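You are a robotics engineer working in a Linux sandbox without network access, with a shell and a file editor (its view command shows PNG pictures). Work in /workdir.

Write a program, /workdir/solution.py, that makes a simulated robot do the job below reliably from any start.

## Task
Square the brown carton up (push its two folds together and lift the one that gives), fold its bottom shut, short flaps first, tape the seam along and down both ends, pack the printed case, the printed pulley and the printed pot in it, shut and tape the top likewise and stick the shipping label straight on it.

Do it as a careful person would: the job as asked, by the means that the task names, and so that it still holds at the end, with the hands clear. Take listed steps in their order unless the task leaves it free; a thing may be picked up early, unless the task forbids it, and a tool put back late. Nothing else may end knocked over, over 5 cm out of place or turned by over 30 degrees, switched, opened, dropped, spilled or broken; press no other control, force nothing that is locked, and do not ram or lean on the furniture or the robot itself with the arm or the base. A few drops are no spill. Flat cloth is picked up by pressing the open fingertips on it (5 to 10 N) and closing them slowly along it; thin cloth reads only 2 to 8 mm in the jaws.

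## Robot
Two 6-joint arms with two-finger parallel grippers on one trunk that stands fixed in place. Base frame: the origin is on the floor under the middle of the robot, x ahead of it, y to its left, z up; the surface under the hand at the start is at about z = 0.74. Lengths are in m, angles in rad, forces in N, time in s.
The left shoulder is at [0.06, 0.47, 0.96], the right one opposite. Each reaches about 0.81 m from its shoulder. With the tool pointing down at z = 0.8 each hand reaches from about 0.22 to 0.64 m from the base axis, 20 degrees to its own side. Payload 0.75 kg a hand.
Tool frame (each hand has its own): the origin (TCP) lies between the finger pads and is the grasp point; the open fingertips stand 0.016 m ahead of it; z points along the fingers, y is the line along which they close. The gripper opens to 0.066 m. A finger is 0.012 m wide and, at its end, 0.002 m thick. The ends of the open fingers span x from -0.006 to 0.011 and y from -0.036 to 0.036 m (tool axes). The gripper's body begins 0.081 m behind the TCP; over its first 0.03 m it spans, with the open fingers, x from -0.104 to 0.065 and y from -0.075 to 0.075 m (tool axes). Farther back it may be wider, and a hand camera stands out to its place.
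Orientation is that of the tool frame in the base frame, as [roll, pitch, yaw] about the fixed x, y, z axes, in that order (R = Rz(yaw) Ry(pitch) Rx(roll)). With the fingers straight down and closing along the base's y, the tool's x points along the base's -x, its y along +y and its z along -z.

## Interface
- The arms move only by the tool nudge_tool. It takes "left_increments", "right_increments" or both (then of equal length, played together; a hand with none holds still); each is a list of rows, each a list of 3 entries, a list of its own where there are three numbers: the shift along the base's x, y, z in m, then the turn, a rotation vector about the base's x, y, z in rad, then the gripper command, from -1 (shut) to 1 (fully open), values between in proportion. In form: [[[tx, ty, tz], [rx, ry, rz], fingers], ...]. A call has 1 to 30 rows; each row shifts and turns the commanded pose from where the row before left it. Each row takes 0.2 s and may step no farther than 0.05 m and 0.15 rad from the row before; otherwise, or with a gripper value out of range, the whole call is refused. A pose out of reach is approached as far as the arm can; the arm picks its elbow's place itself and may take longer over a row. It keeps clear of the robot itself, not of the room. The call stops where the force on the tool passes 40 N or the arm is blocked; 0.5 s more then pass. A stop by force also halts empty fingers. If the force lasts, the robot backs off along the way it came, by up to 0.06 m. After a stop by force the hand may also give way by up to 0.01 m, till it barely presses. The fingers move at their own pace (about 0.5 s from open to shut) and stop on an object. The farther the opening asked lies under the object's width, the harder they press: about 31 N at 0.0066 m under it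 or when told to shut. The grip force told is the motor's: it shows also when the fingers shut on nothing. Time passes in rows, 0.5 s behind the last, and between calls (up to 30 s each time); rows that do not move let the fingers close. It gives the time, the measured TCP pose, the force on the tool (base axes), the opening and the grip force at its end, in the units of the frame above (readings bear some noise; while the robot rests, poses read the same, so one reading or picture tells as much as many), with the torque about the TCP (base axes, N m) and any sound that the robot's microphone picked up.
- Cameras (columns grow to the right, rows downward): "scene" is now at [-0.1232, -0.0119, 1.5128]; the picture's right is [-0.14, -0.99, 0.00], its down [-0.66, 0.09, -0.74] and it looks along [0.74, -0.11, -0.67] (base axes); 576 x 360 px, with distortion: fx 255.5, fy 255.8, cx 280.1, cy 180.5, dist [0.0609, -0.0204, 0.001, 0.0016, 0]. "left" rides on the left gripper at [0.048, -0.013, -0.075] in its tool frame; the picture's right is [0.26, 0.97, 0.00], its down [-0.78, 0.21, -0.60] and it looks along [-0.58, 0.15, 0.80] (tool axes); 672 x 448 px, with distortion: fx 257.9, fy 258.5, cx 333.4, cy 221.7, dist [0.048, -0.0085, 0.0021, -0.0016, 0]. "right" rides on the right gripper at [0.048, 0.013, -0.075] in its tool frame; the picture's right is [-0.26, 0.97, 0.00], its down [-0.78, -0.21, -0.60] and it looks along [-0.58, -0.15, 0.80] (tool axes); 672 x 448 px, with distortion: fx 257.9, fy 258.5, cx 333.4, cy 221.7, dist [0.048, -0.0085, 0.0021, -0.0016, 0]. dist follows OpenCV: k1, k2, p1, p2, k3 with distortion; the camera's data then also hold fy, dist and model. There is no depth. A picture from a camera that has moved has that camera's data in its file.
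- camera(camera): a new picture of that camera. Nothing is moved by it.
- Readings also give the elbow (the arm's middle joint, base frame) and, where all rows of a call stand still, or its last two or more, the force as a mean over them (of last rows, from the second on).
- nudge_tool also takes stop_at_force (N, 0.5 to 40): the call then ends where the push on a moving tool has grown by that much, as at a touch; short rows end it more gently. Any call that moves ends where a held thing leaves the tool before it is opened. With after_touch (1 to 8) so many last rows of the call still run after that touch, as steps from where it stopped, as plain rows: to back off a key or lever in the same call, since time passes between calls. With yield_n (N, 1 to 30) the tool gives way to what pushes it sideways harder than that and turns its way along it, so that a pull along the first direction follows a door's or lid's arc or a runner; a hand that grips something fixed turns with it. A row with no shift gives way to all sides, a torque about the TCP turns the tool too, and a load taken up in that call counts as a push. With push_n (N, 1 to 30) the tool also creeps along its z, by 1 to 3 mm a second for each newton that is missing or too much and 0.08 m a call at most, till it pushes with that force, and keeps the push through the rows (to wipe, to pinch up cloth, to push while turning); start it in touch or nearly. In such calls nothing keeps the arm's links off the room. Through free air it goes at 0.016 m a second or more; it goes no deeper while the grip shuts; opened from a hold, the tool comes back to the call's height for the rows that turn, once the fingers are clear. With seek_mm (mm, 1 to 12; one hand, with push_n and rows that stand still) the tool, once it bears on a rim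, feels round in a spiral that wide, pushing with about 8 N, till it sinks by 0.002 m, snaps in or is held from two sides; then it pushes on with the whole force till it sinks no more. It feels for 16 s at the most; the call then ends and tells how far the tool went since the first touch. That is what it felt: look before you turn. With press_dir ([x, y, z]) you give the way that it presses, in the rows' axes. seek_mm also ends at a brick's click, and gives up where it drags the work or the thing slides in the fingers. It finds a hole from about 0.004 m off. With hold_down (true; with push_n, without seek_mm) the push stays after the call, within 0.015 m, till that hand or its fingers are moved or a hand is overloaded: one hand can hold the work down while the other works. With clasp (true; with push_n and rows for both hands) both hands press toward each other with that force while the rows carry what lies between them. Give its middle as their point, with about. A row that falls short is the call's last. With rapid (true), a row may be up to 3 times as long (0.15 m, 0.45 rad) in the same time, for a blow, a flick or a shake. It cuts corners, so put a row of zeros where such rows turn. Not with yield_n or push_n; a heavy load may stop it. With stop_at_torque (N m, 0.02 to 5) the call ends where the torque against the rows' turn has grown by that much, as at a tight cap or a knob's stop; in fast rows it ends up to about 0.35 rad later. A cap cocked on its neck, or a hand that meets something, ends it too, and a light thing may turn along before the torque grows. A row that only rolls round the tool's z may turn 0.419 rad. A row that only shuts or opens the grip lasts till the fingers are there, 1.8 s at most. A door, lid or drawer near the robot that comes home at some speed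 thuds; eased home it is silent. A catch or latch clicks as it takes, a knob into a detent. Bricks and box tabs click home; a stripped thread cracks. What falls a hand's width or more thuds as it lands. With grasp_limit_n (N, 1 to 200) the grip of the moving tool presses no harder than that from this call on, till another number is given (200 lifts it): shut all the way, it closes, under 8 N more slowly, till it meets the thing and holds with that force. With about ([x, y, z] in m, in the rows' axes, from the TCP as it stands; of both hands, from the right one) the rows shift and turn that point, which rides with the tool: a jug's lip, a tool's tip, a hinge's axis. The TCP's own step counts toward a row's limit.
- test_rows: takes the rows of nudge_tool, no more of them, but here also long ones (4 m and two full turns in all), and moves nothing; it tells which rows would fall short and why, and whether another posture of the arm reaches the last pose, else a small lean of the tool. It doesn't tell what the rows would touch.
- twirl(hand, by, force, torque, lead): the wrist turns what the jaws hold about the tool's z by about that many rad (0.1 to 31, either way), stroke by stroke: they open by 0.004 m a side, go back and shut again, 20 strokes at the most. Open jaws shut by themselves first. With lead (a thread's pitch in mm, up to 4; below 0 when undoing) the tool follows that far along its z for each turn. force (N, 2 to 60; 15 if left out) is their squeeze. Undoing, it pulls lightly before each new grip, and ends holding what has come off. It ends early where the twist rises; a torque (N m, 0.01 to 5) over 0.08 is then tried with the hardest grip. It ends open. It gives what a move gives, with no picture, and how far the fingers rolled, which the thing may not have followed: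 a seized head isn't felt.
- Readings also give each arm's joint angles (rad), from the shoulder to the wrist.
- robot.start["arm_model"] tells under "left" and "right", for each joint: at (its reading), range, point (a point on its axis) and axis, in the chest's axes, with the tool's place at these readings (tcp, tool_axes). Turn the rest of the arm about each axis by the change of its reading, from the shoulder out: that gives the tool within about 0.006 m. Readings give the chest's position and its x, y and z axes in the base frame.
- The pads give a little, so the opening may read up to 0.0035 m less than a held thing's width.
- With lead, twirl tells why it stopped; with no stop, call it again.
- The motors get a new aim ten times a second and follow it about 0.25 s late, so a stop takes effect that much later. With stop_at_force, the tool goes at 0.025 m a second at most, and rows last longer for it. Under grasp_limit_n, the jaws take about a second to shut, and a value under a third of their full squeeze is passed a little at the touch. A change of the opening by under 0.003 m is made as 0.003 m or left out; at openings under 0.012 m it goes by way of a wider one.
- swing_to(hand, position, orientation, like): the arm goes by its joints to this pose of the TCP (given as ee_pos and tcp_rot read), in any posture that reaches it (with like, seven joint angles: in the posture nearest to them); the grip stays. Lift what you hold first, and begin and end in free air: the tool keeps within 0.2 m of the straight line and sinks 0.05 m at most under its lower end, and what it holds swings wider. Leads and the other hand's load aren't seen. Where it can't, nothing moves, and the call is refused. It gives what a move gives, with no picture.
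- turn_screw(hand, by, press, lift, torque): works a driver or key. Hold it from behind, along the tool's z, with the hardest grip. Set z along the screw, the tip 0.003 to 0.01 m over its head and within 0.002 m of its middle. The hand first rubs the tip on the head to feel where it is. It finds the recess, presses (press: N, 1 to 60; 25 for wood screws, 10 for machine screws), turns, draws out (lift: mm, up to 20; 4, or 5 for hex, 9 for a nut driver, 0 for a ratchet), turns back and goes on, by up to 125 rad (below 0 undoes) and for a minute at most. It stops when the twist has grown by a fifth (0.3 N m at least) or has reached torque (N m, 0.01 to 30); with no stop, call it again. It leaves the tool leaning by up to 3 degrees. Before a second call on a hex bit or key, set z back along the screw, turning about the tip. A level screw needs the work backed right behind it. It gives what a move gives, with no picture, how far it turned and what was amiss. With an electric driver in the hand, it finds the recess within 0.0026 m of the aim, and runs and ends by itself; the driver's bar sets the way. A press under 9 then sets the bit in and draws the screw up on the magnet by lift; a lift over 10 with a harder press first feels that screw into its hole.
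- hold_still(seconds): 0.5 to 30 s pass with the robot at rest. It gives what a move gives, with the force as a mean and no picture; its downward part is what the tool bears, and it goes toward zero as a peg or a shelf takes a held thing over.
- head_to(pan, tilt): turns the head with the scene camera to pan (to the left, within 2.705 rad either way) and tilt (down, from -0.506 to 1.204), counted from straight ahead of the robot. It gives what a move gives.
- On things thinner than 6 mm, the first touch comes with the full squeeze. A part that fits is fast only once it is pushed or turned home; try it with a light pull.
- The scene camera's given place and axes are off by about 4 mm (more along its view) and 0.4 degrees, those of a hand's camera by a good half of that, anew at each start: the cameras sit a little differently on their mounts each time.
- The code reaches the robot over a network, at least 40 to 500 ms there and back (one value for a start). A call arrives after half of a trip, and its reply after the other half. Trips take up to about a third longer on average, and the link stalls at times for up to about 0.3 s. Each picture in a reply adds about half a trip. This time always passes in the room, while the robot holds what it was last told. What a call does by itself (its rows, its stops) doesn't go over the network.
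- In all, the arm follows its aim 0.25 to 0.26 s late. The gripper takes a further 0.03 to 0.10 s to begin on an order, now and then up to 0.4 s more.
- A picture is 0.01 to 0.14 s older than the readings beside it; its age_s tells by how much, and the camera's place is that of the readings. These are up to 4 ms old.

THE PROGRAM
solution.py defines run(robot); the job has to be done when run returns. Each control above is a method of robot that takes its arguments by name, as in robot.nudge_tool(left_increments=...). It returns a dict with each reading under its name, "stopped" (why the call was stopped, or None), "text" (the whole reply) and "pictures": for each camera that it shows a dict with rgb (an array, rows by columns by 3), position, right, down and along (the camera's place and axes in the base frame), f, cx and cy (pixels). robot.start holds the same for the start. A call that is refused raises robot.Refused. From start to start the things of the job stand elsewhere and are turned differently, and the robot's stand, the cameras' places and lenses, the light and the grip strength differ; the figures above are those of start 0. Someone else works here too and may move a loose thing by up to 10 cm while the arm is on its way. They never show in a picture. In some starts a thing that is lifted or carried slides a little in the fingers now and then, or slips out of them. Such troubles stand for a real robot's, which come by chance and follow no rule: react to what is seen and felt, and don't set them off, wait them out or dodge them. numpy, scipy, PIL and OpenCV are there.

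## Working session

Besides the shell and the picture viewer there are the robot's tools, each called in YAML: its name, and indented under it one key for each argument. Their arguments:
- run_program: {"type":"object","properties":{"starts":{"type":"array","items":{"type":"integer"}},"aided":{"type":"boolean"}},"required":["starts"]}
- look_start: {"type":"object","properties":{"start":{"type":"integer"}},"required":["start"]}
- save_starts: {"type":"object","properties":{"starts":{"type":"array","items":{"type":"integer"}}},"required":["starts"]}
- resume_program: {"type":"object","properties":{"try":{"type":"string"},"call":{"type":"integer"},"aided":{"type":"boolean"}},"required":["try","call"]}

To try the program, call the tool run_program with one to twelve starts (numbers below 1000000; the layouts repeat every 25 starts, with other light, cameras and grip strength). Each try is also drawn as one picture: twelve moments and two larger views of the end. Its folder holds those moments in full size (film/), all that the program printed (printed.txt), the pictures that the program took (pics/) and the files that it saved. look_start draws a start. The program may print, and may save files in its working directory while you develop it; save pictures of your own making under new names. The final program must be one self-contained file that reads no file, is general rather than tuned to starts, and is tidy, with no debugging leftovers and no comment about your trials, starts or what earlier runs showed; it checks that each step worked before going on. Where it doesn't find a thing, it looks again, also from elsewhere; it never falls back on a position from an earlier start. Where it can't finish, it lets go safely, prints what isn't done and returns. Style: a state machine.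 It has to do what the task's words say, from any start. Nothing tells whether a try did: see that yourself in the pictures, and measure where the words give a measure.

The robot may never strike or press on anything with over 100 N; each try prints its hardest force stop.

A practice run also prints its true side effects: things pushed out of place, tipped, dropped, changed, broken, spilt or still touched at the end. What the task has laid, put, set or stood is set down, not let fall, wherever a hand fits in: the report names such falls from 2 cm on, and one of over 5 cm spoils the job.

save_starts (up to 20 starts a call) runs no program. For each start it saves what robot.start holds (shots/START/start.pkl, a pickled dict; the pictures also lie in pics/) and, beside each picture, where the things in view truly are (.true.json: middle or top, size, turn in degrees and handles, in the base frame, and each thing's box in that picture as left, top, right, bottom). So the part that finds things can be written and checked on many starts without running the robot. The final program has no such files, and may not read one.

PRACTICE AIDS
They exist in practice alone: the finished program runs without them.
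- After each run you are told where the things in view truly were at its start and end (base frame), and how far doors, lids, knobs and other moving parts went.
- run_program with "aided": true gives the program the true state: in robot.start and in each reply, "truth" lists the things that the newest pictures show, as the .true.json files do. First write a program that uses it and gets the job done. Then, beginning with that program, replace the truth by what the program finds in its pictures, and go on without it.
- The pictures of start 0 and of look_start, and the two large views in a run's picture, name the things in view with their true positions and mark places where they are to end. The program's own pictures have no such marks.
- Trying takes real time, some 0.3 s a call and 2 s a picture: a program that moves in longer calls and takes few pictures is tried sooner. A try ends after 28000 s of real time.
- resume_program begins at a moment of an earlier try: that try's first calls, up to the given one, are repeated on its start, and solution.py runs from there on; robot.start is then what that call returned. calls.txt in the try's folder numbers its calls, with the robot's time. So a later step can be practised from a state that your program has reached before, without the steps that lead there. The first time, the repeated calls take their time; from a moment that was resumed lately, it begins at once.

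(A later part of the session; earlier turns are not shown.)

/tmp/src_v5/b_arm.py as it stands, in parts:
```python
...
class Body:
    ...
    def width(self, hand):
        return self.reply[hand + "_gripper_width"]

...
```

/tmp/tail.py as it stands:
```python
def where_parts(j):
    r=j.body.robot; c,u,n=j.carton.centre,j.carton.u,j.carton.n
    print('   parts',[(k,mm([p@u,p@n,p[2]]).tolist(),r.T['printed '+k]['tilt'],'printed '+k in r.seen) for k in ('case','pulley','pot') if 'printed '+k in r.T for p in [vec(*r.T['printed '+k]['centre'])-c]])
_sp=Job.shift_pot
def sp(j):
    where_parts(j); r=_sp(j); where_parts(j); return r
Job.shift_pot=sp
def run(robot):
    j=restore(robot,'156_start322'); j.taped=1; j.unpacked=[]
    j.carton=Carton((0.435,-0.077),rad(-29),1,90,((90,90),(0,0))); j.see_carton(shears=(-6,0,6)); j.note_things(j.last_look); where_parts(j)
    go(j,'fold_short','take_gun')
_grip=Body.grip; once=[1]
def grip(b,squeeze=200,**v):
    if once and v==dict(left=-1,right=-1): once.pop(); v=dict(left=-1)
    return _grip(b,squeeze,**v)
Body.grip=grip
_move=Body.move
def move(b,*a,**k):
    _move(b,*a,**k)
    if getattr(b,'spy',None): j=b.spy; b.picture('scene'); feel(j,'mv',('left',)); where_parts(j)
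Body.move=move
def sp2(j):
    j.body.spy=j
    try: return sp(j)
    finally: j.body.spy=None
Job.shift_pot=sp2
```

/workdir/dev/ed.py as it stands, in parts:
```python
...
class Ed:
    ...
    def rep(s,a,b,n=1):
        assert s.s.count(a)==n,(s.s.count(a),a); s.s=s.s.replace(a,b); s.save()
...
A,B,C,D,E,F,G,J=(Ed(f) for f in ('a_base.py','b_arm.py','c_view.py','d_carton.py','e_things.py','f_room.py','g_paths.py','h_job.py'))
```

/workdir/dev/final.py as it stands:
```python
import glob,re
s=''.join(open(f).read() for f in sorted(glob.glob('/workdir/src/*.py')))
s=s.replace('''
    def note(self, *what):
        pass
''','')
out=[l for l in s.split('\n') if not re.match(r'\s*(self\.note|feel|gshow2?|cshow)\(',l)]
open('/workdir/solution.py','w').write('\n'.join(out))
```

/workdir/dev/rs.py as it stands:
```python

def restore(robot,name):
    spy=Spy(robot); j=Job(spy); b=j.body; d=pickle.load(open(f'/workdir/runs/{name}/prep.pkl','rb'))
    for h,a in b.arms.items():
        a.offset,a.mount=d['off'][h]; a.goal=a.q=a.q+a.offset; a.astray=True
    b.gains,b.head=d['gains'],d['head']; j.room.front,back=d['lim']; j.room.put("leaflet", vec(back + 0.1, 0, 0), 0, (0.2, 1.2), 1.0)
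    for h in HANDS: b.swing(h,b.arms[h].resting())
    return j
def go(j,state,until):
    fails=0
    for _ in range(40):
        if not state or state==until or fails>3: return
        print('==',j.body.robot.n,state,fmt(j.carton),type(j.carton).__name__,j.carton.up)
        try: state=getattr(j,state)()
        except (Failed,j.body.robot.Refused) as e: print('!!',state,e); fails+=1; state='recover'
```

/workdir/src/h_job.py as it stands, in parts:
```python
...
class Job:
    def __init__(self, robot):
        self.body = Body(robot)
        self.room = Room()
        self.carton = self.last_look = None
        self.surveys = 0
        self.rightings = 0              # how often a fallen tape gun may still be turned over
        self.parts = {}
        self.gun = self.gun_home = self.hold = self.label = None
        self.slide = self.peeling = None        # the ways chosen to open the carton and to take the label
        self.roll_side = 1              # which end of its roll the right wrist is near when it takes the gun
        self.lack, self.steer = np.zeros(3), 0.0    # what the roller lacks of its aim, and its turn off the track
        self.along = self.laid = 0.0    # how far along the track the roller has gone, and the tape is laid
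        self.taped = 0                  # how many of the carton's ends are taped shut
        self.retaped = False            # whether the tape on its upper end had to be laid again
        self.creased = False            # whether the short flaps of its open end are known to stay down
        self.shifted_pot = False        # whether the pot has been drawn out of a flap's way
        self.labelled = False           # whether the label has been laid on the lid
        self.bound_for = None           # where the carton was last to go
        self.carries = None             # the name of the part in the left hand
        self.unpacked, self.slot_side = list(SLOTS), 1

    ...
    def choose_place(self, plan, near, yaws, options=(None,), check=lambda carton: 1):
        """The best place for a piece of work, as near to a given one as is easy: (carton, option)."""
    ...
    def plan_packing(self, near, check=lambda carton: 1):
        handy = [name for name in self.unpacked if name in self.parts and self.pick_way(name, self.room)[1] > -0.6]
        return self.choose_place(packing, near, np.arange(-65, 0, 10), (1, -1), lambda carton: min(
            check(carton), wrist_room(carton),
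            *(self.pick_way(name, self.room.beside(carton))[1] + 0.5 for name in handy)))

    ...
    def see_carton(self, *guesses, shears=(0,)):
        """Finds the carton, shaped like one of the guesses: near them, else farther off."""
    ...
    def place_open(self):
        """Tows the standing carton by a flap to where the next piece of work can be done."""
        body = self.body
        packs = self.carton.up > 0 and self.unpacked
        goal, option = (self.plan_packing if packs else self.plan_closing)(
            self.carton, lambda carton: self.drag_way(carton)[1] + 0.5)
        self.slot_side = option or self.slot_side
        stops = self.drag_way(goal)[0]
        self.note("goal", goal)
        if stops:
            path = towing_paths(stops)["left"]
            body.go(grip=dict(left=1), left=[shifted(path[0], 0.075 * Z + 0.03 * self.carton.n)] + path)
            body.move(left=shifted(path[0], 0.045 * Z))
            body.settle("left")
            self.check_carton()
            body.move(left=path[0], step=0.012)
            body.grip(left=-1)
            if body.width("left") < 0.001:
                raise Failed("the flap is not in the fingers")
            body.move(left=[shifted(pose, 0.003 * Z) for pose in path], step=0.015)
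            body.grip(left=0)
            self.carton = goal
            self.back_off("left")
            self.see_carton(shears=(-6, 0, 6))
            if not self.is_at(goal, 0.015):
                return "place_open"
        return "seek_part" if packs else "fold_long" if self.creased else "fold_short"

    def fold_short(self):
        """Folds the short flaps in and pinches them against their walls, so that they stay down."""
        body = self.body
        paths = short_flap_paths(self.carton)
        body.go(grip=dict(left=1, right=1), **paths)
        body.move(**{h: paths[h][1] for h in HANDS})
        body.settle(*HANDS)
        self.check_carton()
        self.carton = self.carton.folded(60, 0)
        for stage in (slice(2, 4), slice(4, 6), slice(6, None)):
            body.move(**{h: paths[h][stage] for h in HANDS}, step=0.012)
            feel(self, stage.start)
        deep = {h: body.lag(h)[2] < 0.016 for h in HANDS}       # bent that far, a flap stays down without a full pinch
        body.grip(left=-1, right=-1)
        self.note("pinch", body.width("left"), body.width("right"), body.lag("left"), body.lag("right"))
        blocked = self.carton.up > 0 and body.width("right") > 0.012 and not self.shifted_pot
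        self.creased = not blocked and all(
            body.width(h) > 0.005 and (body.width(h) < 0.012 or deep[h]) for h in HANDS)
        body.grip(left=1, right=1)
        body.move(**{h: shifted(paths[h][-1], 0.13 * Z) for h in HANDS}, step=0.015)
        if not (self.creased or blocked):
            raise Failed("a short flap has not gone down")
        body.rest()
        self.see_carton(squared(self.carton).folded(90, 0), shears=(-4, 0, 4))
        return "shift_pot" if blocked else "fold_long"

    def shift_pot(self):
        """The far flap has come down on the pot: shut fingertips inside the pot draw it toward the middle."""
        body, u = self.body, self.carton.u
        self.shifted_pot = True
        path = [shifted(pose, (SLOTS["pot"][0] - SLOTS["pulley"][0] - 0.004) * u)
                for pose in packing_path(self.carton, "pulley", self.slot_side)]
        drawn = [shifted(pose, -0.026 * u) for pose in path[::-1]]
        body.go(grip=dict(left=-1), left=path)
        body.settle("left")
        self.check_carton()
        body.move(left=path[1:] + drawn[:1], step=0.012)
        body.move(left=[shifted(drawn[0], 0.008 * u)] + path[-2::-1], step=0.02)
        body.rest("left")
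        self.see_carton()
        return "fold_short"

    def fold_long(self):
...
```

```bash
cd /workdir && python3 - <<'EOF'
exec(open('/workdir/dev/ed.py').read())
J.rep('''        self.shifted_pot = False        # whether the pot has been drawn out of a flap's way
''','''        self.pot_in_way = None          # True once it has blocked a flap, False once it has been shifted for that
''')
J.rep('''body.width("right") > 0.012 and not self.shifted_pot
''','''body.width("right") > 0.012 and self.pot_in_way is None
''')
J.rep('''        return "shift_pot" if blocked else "fold_long"
''','''        if blocked:
            self.pot_in_way = True
            return "place_open"
        return "fold_long"
''')
J.rep('''        self.shifted_pot = True
''','''        self.pot_in_way = False
''')
J.rep('''        self.see_carton()
        return "fold_short"
''','''        self.see_carton()
        return "place_open"
''')
J.rep('''        packs = self.carton.up > 0 and self.unpacked
''','''        packs = self.carton.up > 0 and (self.unpacked or self.pot_in_way)
''')
J.rep('''        return "seek_part" if packs else "fold_long" if self.creased else "fold_short"
''','''        if packs:
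            return "seek_part" if self.unpacked else "shift_pot"
        return "fold_long" if self.creased else "fold_short"
''')
J.rep('''        return self.choose_place(packing, near, np.arange(-65, 0, 10), (1, -1), lambda carton: min(''','''        sides = (1, -1) if self.unpacked else (self.slot_side,)
        return self.choose_place(packing, near, np.arange(-65, 0, 10), sides, lambda carton: min(''')
EOF
grep -n -A3 "^def packing(" src/g_paths.py; grep -n -A10 "^def towing_paths" src/g_paths.py; bash dev/build.sh dev/rs.py /tmp/tail.py
```

```text
378:def packing(carton, sign):
379-    return shape(carton), [("left", packing_path(carton, name, sign)) for name in SLOTS]
380-
381-
279:def towing_paths(stops):
280-    """The left hand pinches a flap of the standing carton, as that goes through these places.
281-
282-    It takes the near short flap; if that is bent in, the long one on its side.
283-    """
284-    return {"left": [tip_at(c.centre + 0.077 * c.n + 0.104 * Z, tilted(c.u, 20)) if c.upper_flaps[0] else
285-                     tip_at(c.centre - 0.112 * c.u + 0.1 * Z, tilted(c.up * c.rise, 10 if c.up > 0 else 24))
286-                     for c in stops]}
287-
288-
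289-def beside_path(carton):
```

resume_program:
  try: "156_start322"
  call: 340
  aided: true

```text
start 322: the program ran to its end; ended at 783 s after 83 calls; force stops 0; side effects: carton back top is still touched; carton front top is still touched; picture: runs/161_start322/film.png
truly, at the start (base frame, m): brown carton middle [0.471, -0.026, 0.742], turned -113.0 degrees; printed case middle [0.397, 0.407, 0.763], turned -140.0 degrees; brown carton inside top [0.43, -0.009, 0.818], turned -113.0 degrees; printed pulley middle [0.451, 0.328, 0.764], turned -146.0 degrees; printed pot middle [0.504, 0.25, 0.769], turned -146.0 degrees; shipping label middle [0.619, -0.264, 0.815], turned -89.0 degrees; brown carton back bottom flap middle [0.331, -0.13, 0.751], turned to 0.0 degrees (shut 90.0, open 0.0); brown carton back wall middle [0.413, -0.164, 0.751], turned to 178.0 degrees (shut 90.0, open 0.0); brown carton front bottom flap middle [0.389, 0.008, 0.742], turned to 0.0 degrees (shut 90.0, open 0.0); brown carton left bottom flap middle [0.407, 0.039, 0.748], turned to 0.0 degrees (shut 90.0, open 0.0); brown carton back top flap middle [0.495, -0.199, 0.751], turned to 0.0 degrees (shut 90.0, open 0.0); brown carton left wall middle [0.485, 0.006, 0.748], turned to 2.0 degrees (shut 90.0, open 0.0); parts board middle [0.451, 0.328, 0.744], turned -146.0 degrees; brown carton front top flap middle [0.553, -0.061, 0.742], turned to 0.0 degrees (shut 90.0, open 0.0); brown carton left top flap middle [0.563, -0.027, 0.748], turned to 0.0 degrees (shut 90.0, open 0.0); label feeder middle [0.645, -0.264, 0.777], turned -89.0 degrees
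truly, at the end (base frame, m): brown carton middle [0.392, -0.125, 0.792], turned 148.0 degrees; shipping label middle [0.619, -0.264, 0.815], turned -89.0 degrees; brown carton right top flap middle [0.369, -0.018, 0.835], turned to 95.4 degrees (shut 90.0, open 0.0); brown carton right wall middle [0.336, 0.001, 0.792], turned to 87.4 degrees (shut 90.0, open 0.0); brown carton back top flap middle [0.449, -0.024, 0.843], turned to 90.4 degrees (shut 90.0, open 0.0); brown carton front top flap middle [0.413, -0.093, 0.843], turned to 90.3 degrees (shut 90.0, open 0.0); brown carton back wall middle [0.469, 0.008, 0.792], turned to 92.6 degrees (shut 90.0, open 0.0); brown carton left top flap middle [0.492, -0.1, 0.838], turned to 91.4 degrees (shut 90.0, open 0.0); brown carton left wall middle [0.525, -0.118, 0.792], turned to 87.4 degrees (shut 90.0, open 0.0); parts board middle [0.451, 0.328, 0.744], turned -146.0 degrees; label feeder middle [0.645, -0.264, 0.777], turned -89.0 degrees; red tape gun middle [0.471, -0.43, 0.769], turned -9.0 degrees
truly, parts that move: brown carton back bottom flap turns from 90 (shut) to 0 (open) degrees: 0 at the start, 0 to 0 on the way, 0 at the end; brown carton back wall turns from 90 (shut) to 0 (open) degrees: 178 at the start, 92.6 to 178 on the way, 92.6 at the end; brown carton front bottom flap turns from 90 (shut) to 0 (open) degrees: 0 at the start, 0 to 0 on the way, 0 at the end; brown carton left bottom flap turns from 90 (shut) to 0 (open) degrees: 0 at the start, 0 to 89.8 on the way, 89.7 at the end; brown carton back top flap turns from 90 (shut) to 0 (open) degrees: 0 at the start, -1 to 90.5 on the way, 90.4 at the end; brown carton left wall turns from 90 (shut) to 0 (open) degrees: 2 at the start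, 2 to 87.4 on the way, 87.4 at the end; brown carton front top flap turns from 90 (shut) to 0 (open) degrees: 0 at the start, -0.9 to 90.4 on the way, 90.3 at the end; brown carton left top flap turns from 90 (shut) to 0 (open) degrees: 0 at the start, 0 to 172 on the way, 91.4 at the end
```

```bash
cd /workdir && cut -c1-180 runs/161_start322/log.txt | sed -n 9,60p | grep -v -E " (far|near|both|held|2|4) l:"
```

```text
#12 pinch 0.0078 0.066 [ 1 -1  3] [0 3 3]  T:[434 -76 792] y152 s87 u_z-0.00 v_z1.00 B90/?/?/? T128/172/-1/0
#16 see C[436 -78]y-30s90 0.553 
== 16 place_open C[436 -78]y-30s90 Carton 1
#16 goal C[350  30]y-30s90 
#22 check 0.981  T:[436 -77 792] y152 s87 u_z-0.00 v_z1.00 B90/?/?/? T72/92/-1/0
#30 see C[356  31]y-30s88 0.561 
== 30 shift_pot C[356  31]y-30s88 Carton 1
   parts [('case', [-7, 28, -36], 0, True), ('pulley', [103, -91, -32], 8, False), ('pot', [29, -36, -28], 9, True)]
#33 check 0.983  T:[351  31 792] y152 s87 u_z-0.00 v_z1.00 B90/?/?/? T72/92/-1/-0
#35 mv l:lag[ 3 -3  6] F[ 11 -12   1]  T:[342  35 792] y151 s87 u_z-0.00 v_z1.00 B90/?/?/? T88/91/-0/-0
   parts [('case', [-17, 27, -36], 0, False), ('pulley', [103, -91, -32], 8, False), ('pot', [12, -40, -24], 22, False)]
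#37 mv l:lag[ 0 -1 -2] F[ 0  0 -4]  T:[346  33 792] y151 s87 u_z-0.00 v_z1.00 B90/?/?/? T59/91/-0/-0
   parts [('case', [-13, 28, -36], 0, True), ('pulley', [103, -91, -32], 8, False), ('pot', [15, -40, -28], 6, True)]
#39 see C[351  34]y-31s88 0.555 
   parts [('case', [-7, 28, -36], 0, True), ('pulley', [110, -90, -32], 8, False), ('pot', [21, -40, -28], 6, True)]
== 39 place_open C[351  34]y-31s88 Carton 1
#39 goal C[440 -70]y-30s88 
#42 check 0.987  T:[346  33 792] y151 s87 u_z-0.00 v_z1.00 B90/?/?/? T59/91/-0/-0
#50 see C[437 -65]y-31s90 0.509 
== 50 fold_short C[437 -65]y-31s90 Carton 1
#55 check 0.978  T:[433 -65 792] y150 s87 u_z-0.00 v_z1.00 B90/?/?/? T59/91/-0/-1
#58 6 l:lag[1 0 5] F[ 4 -3  6] r:lag[-4  2  1] F[-13  -6   5]  T:[433 -65 792] y150 s87 u_z-0.00 v_z1.00 B90/?/?/? T126/130/-0/-1
#59 pinch 0.0078 0.0082 [1 0 2] [-4  3  0]  T:[431 -63 792] y150 s87 u_z-0.00 v_z1.00 B90/?/?/? T172/172/-0/-1
#64 see C[434 -64]y-32s90 0.586 
== 64 fold_long C[434 -64]y-32s90 Carton 1
#70 check 0.992  T:[431 -63 792] y149 s87 u_z-0.00 v_z1.00 B90/?/?/? T92/96/-0/-1
#83 seam C[435 -62]y-33s90 0.398  T:[431 -59 792] y148 s87 u_z-0.00 v_z1.00 B90/?/?/? T91/95/90/90
```

```bash
cd /workdir && python3 dev/final.py && python3 -m py_compile solution.py && cp solution.py dev/final_v6.py && rm -rf /tmp/src_v6 && cp -r src /tmp/src_v6; diff dev/final_v5.py solution.py | grep "^[<>]" | cut -c1-135; grep -nE "note\(|feel\(|truth|pickle" solution.py; awk 'length>120' solution.py | wc -l
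```

```text
<         return Carton(**{**dict(place=self.centre, yaw=self.yaw, up=self.up, shear=self.shear,
<                                 flaps=self.flaps), **changes})
>         return type(self)(**{**dict(place=self.centre, yaw=self.yaw, up=self.up, shear=self.shear,
>                                     flaps=self.flaps), **changes})
> class Upended(Carton):
>     """The carton on one of its short walls. `up` tells how it stands after a further quarter turn."""
> 
>     def __init__(self, place, yaw, up, shear=90, flaps=((0, 0), (0, 0))):
>         super().__init__(place, yaw, up, shear, flaps)
>         self.u, self.v, self.rise = -Z, up * self.u, self.w
>         self.centre = self.foot + (self.LENGTH / 2 + self.BOARD) * Z
>         self.top = 2 * self.centre[2] - TABLE
> 
> 
> def upended(carton):
>     """The two ways that a carton may come to stand if it swivels between the hands."""
>     return [Upended(carton.centre, carton.yaw, up, 90, carton.flaps) for up in (1, -1)]
> 
> 
<     stages = ([(start.centre + height * Z, start.yaw, 0, -12) for height in (0, 0.06)]
<               + [(high, rad(-15), 45 * k, 4 * k - 8) for k in range(5)]
>     first, lean, heights = (2, 0, (0.015, 0.06)) if isinstance(start, Upended) else (0, -12, (0, 0.06))
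>     stages = ([(start.centre + height * Z, start.yaw, 45 * first, lean) for height in heights]
>               + [(high, rad(-15), 45 * k, 4 * k - 8) for k in range(first, 5)]
>         self.pot_in_way = None          # True once it has blocked a flap, False once it has been shifted for that
<         return self.choose_place(packing, near, np.arange(-65, 0, 10), (1, -1), lambda carton: min(
>         sides = (1, -1) if self.unpacked else (self.slot_side,)
>         return self.choose_place(packing, near, np.arange(-65, 0, 10), sides, lambda carton: min(
<             carton, strength = strongest(found)
>             carton, strength = strongest((c, s - 0.05 * isinstance(c, Upended)) for c, s in found)
<         packs = self.carton.up > 0 and self.unpacked
>         packs = self.carton.up > 0 and (self.unpacked or self.pot_in_way)
<         return "seek_part" if packs else "fold_long" if self.creased else "fold_short"
>         if packs:
>             return "seek_part" if self.unpacked else "shift_pot"
>         return "fold_long" if self.creased else "fold_short"
<         self.creased = all(body.width(h) > 0.005 and (body.width(h) < 0.012 or deep[h]) for h in HANDS)
>         blocked = self.carton.up > 0 and body.width("right") > 0.012 and self.pot_in_way is None
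>         self.creased = not blocked and all(
>             body.width(h) > 0.005 and (body.width(h) < 0.012 or deep[h]) for h in HANDS)
<         if not self.creased:
>         if not (self.creased or blocked):
>         if blocked:
>             self.pot_in_way = True
>             return "place_open"
>     def shift_pot(self):
>         """The far flap has come down on the pot: shut fingertips inside the pot draw it toward the middle."""
>         body, u = self.body, self.carton.u
>         self.pot_in_way = False
>         path = [shifted(pose, (SLOTS["pot"][0] - SLOTS["pulley"][0] - 0.004) * u)
>                 for pose in packing_path(self.carton, "pulley", self.slot_side)]
>         drawn = [shifted(pose, -0.026 * u) for pose in path[::-1]]
>         body.go(grip=dict(left=-1), left=path)
>         body.settle("left")
>         self.check_carton()
>         body.move(left=path[1:] + drawn[:1], step=0.012)
>         body.move(left=[shifted(drawn[0], 0.008 * u)] + path[-2::-1], step=0.02)
>         body.rest("left")
>         self.see_carton()
>         return "place_open"
> 
<         body = self.body
>         return self.turn_carton(start, goal)
> 
>     def right_carton(self):
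>         """An upended carton has the same outline either way round; the tape tells whether its bottom faces the robot."""
>         now, ahead = self.carton, heading(self.carton.yaw)
>         middle = now.centre + (Carton.FLAP - Carton.BOARD) / 2 * now.v
>         seam = middle - 0.09 * ahead + np.outer(np.linspace(-0.06, 0.08, 15), Z)
>         up = 1 if np.median(tape_on(self.last_look, seam, now.n)) > 0.07 else -1
>         start = self.see_carton(now.but(place=middle + up * now.up * (now.centre - middle), up=up))
>         return self.turn_carton(start, Carton((0.39, -0.02), rad(-20), up, 90, start.flaps))
> 
>     def turn_carton(self, start, goal):
>         """Turns the carton between both hands and sets it down near a goal; tells the step that then follows."""
>         body = self.body
<         self.see_carton(shears=(-4, 0, 4))
<         return "place_open"
>         carton = self.see_carton(goal, *upended(goal), shears=(-4, 0, 4))
>         return "right_carton" if isinstance(carton, Upended) else "place_open" if carton.up > 0 else "turn_over"
>         if name == "pot":       # it is the tallest part: slid up to the pulley, it leaves the far flap room to bend
>             body.move(left=shifted(path[-1], -0.006 * self.carton.u))
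<         elif self.taped > (now.up > 0):
>         elif self.taped > (now.up > 0) or isinstance(now, Upended):
<         carton = self.see_carton(*guesses, *filter(None, [self.bound_for]), shears=(-6, 0, 6))
>         if self.bound_for:
>             guesses += [self.bound_for] + upended(self.bound_for) * bool(self.taped)
>         carton = self.see_carton(*guesses, shears=(-6, 0, 6))
>         if isinstance(carton, Upended):
>             return "right_carton"
1
```

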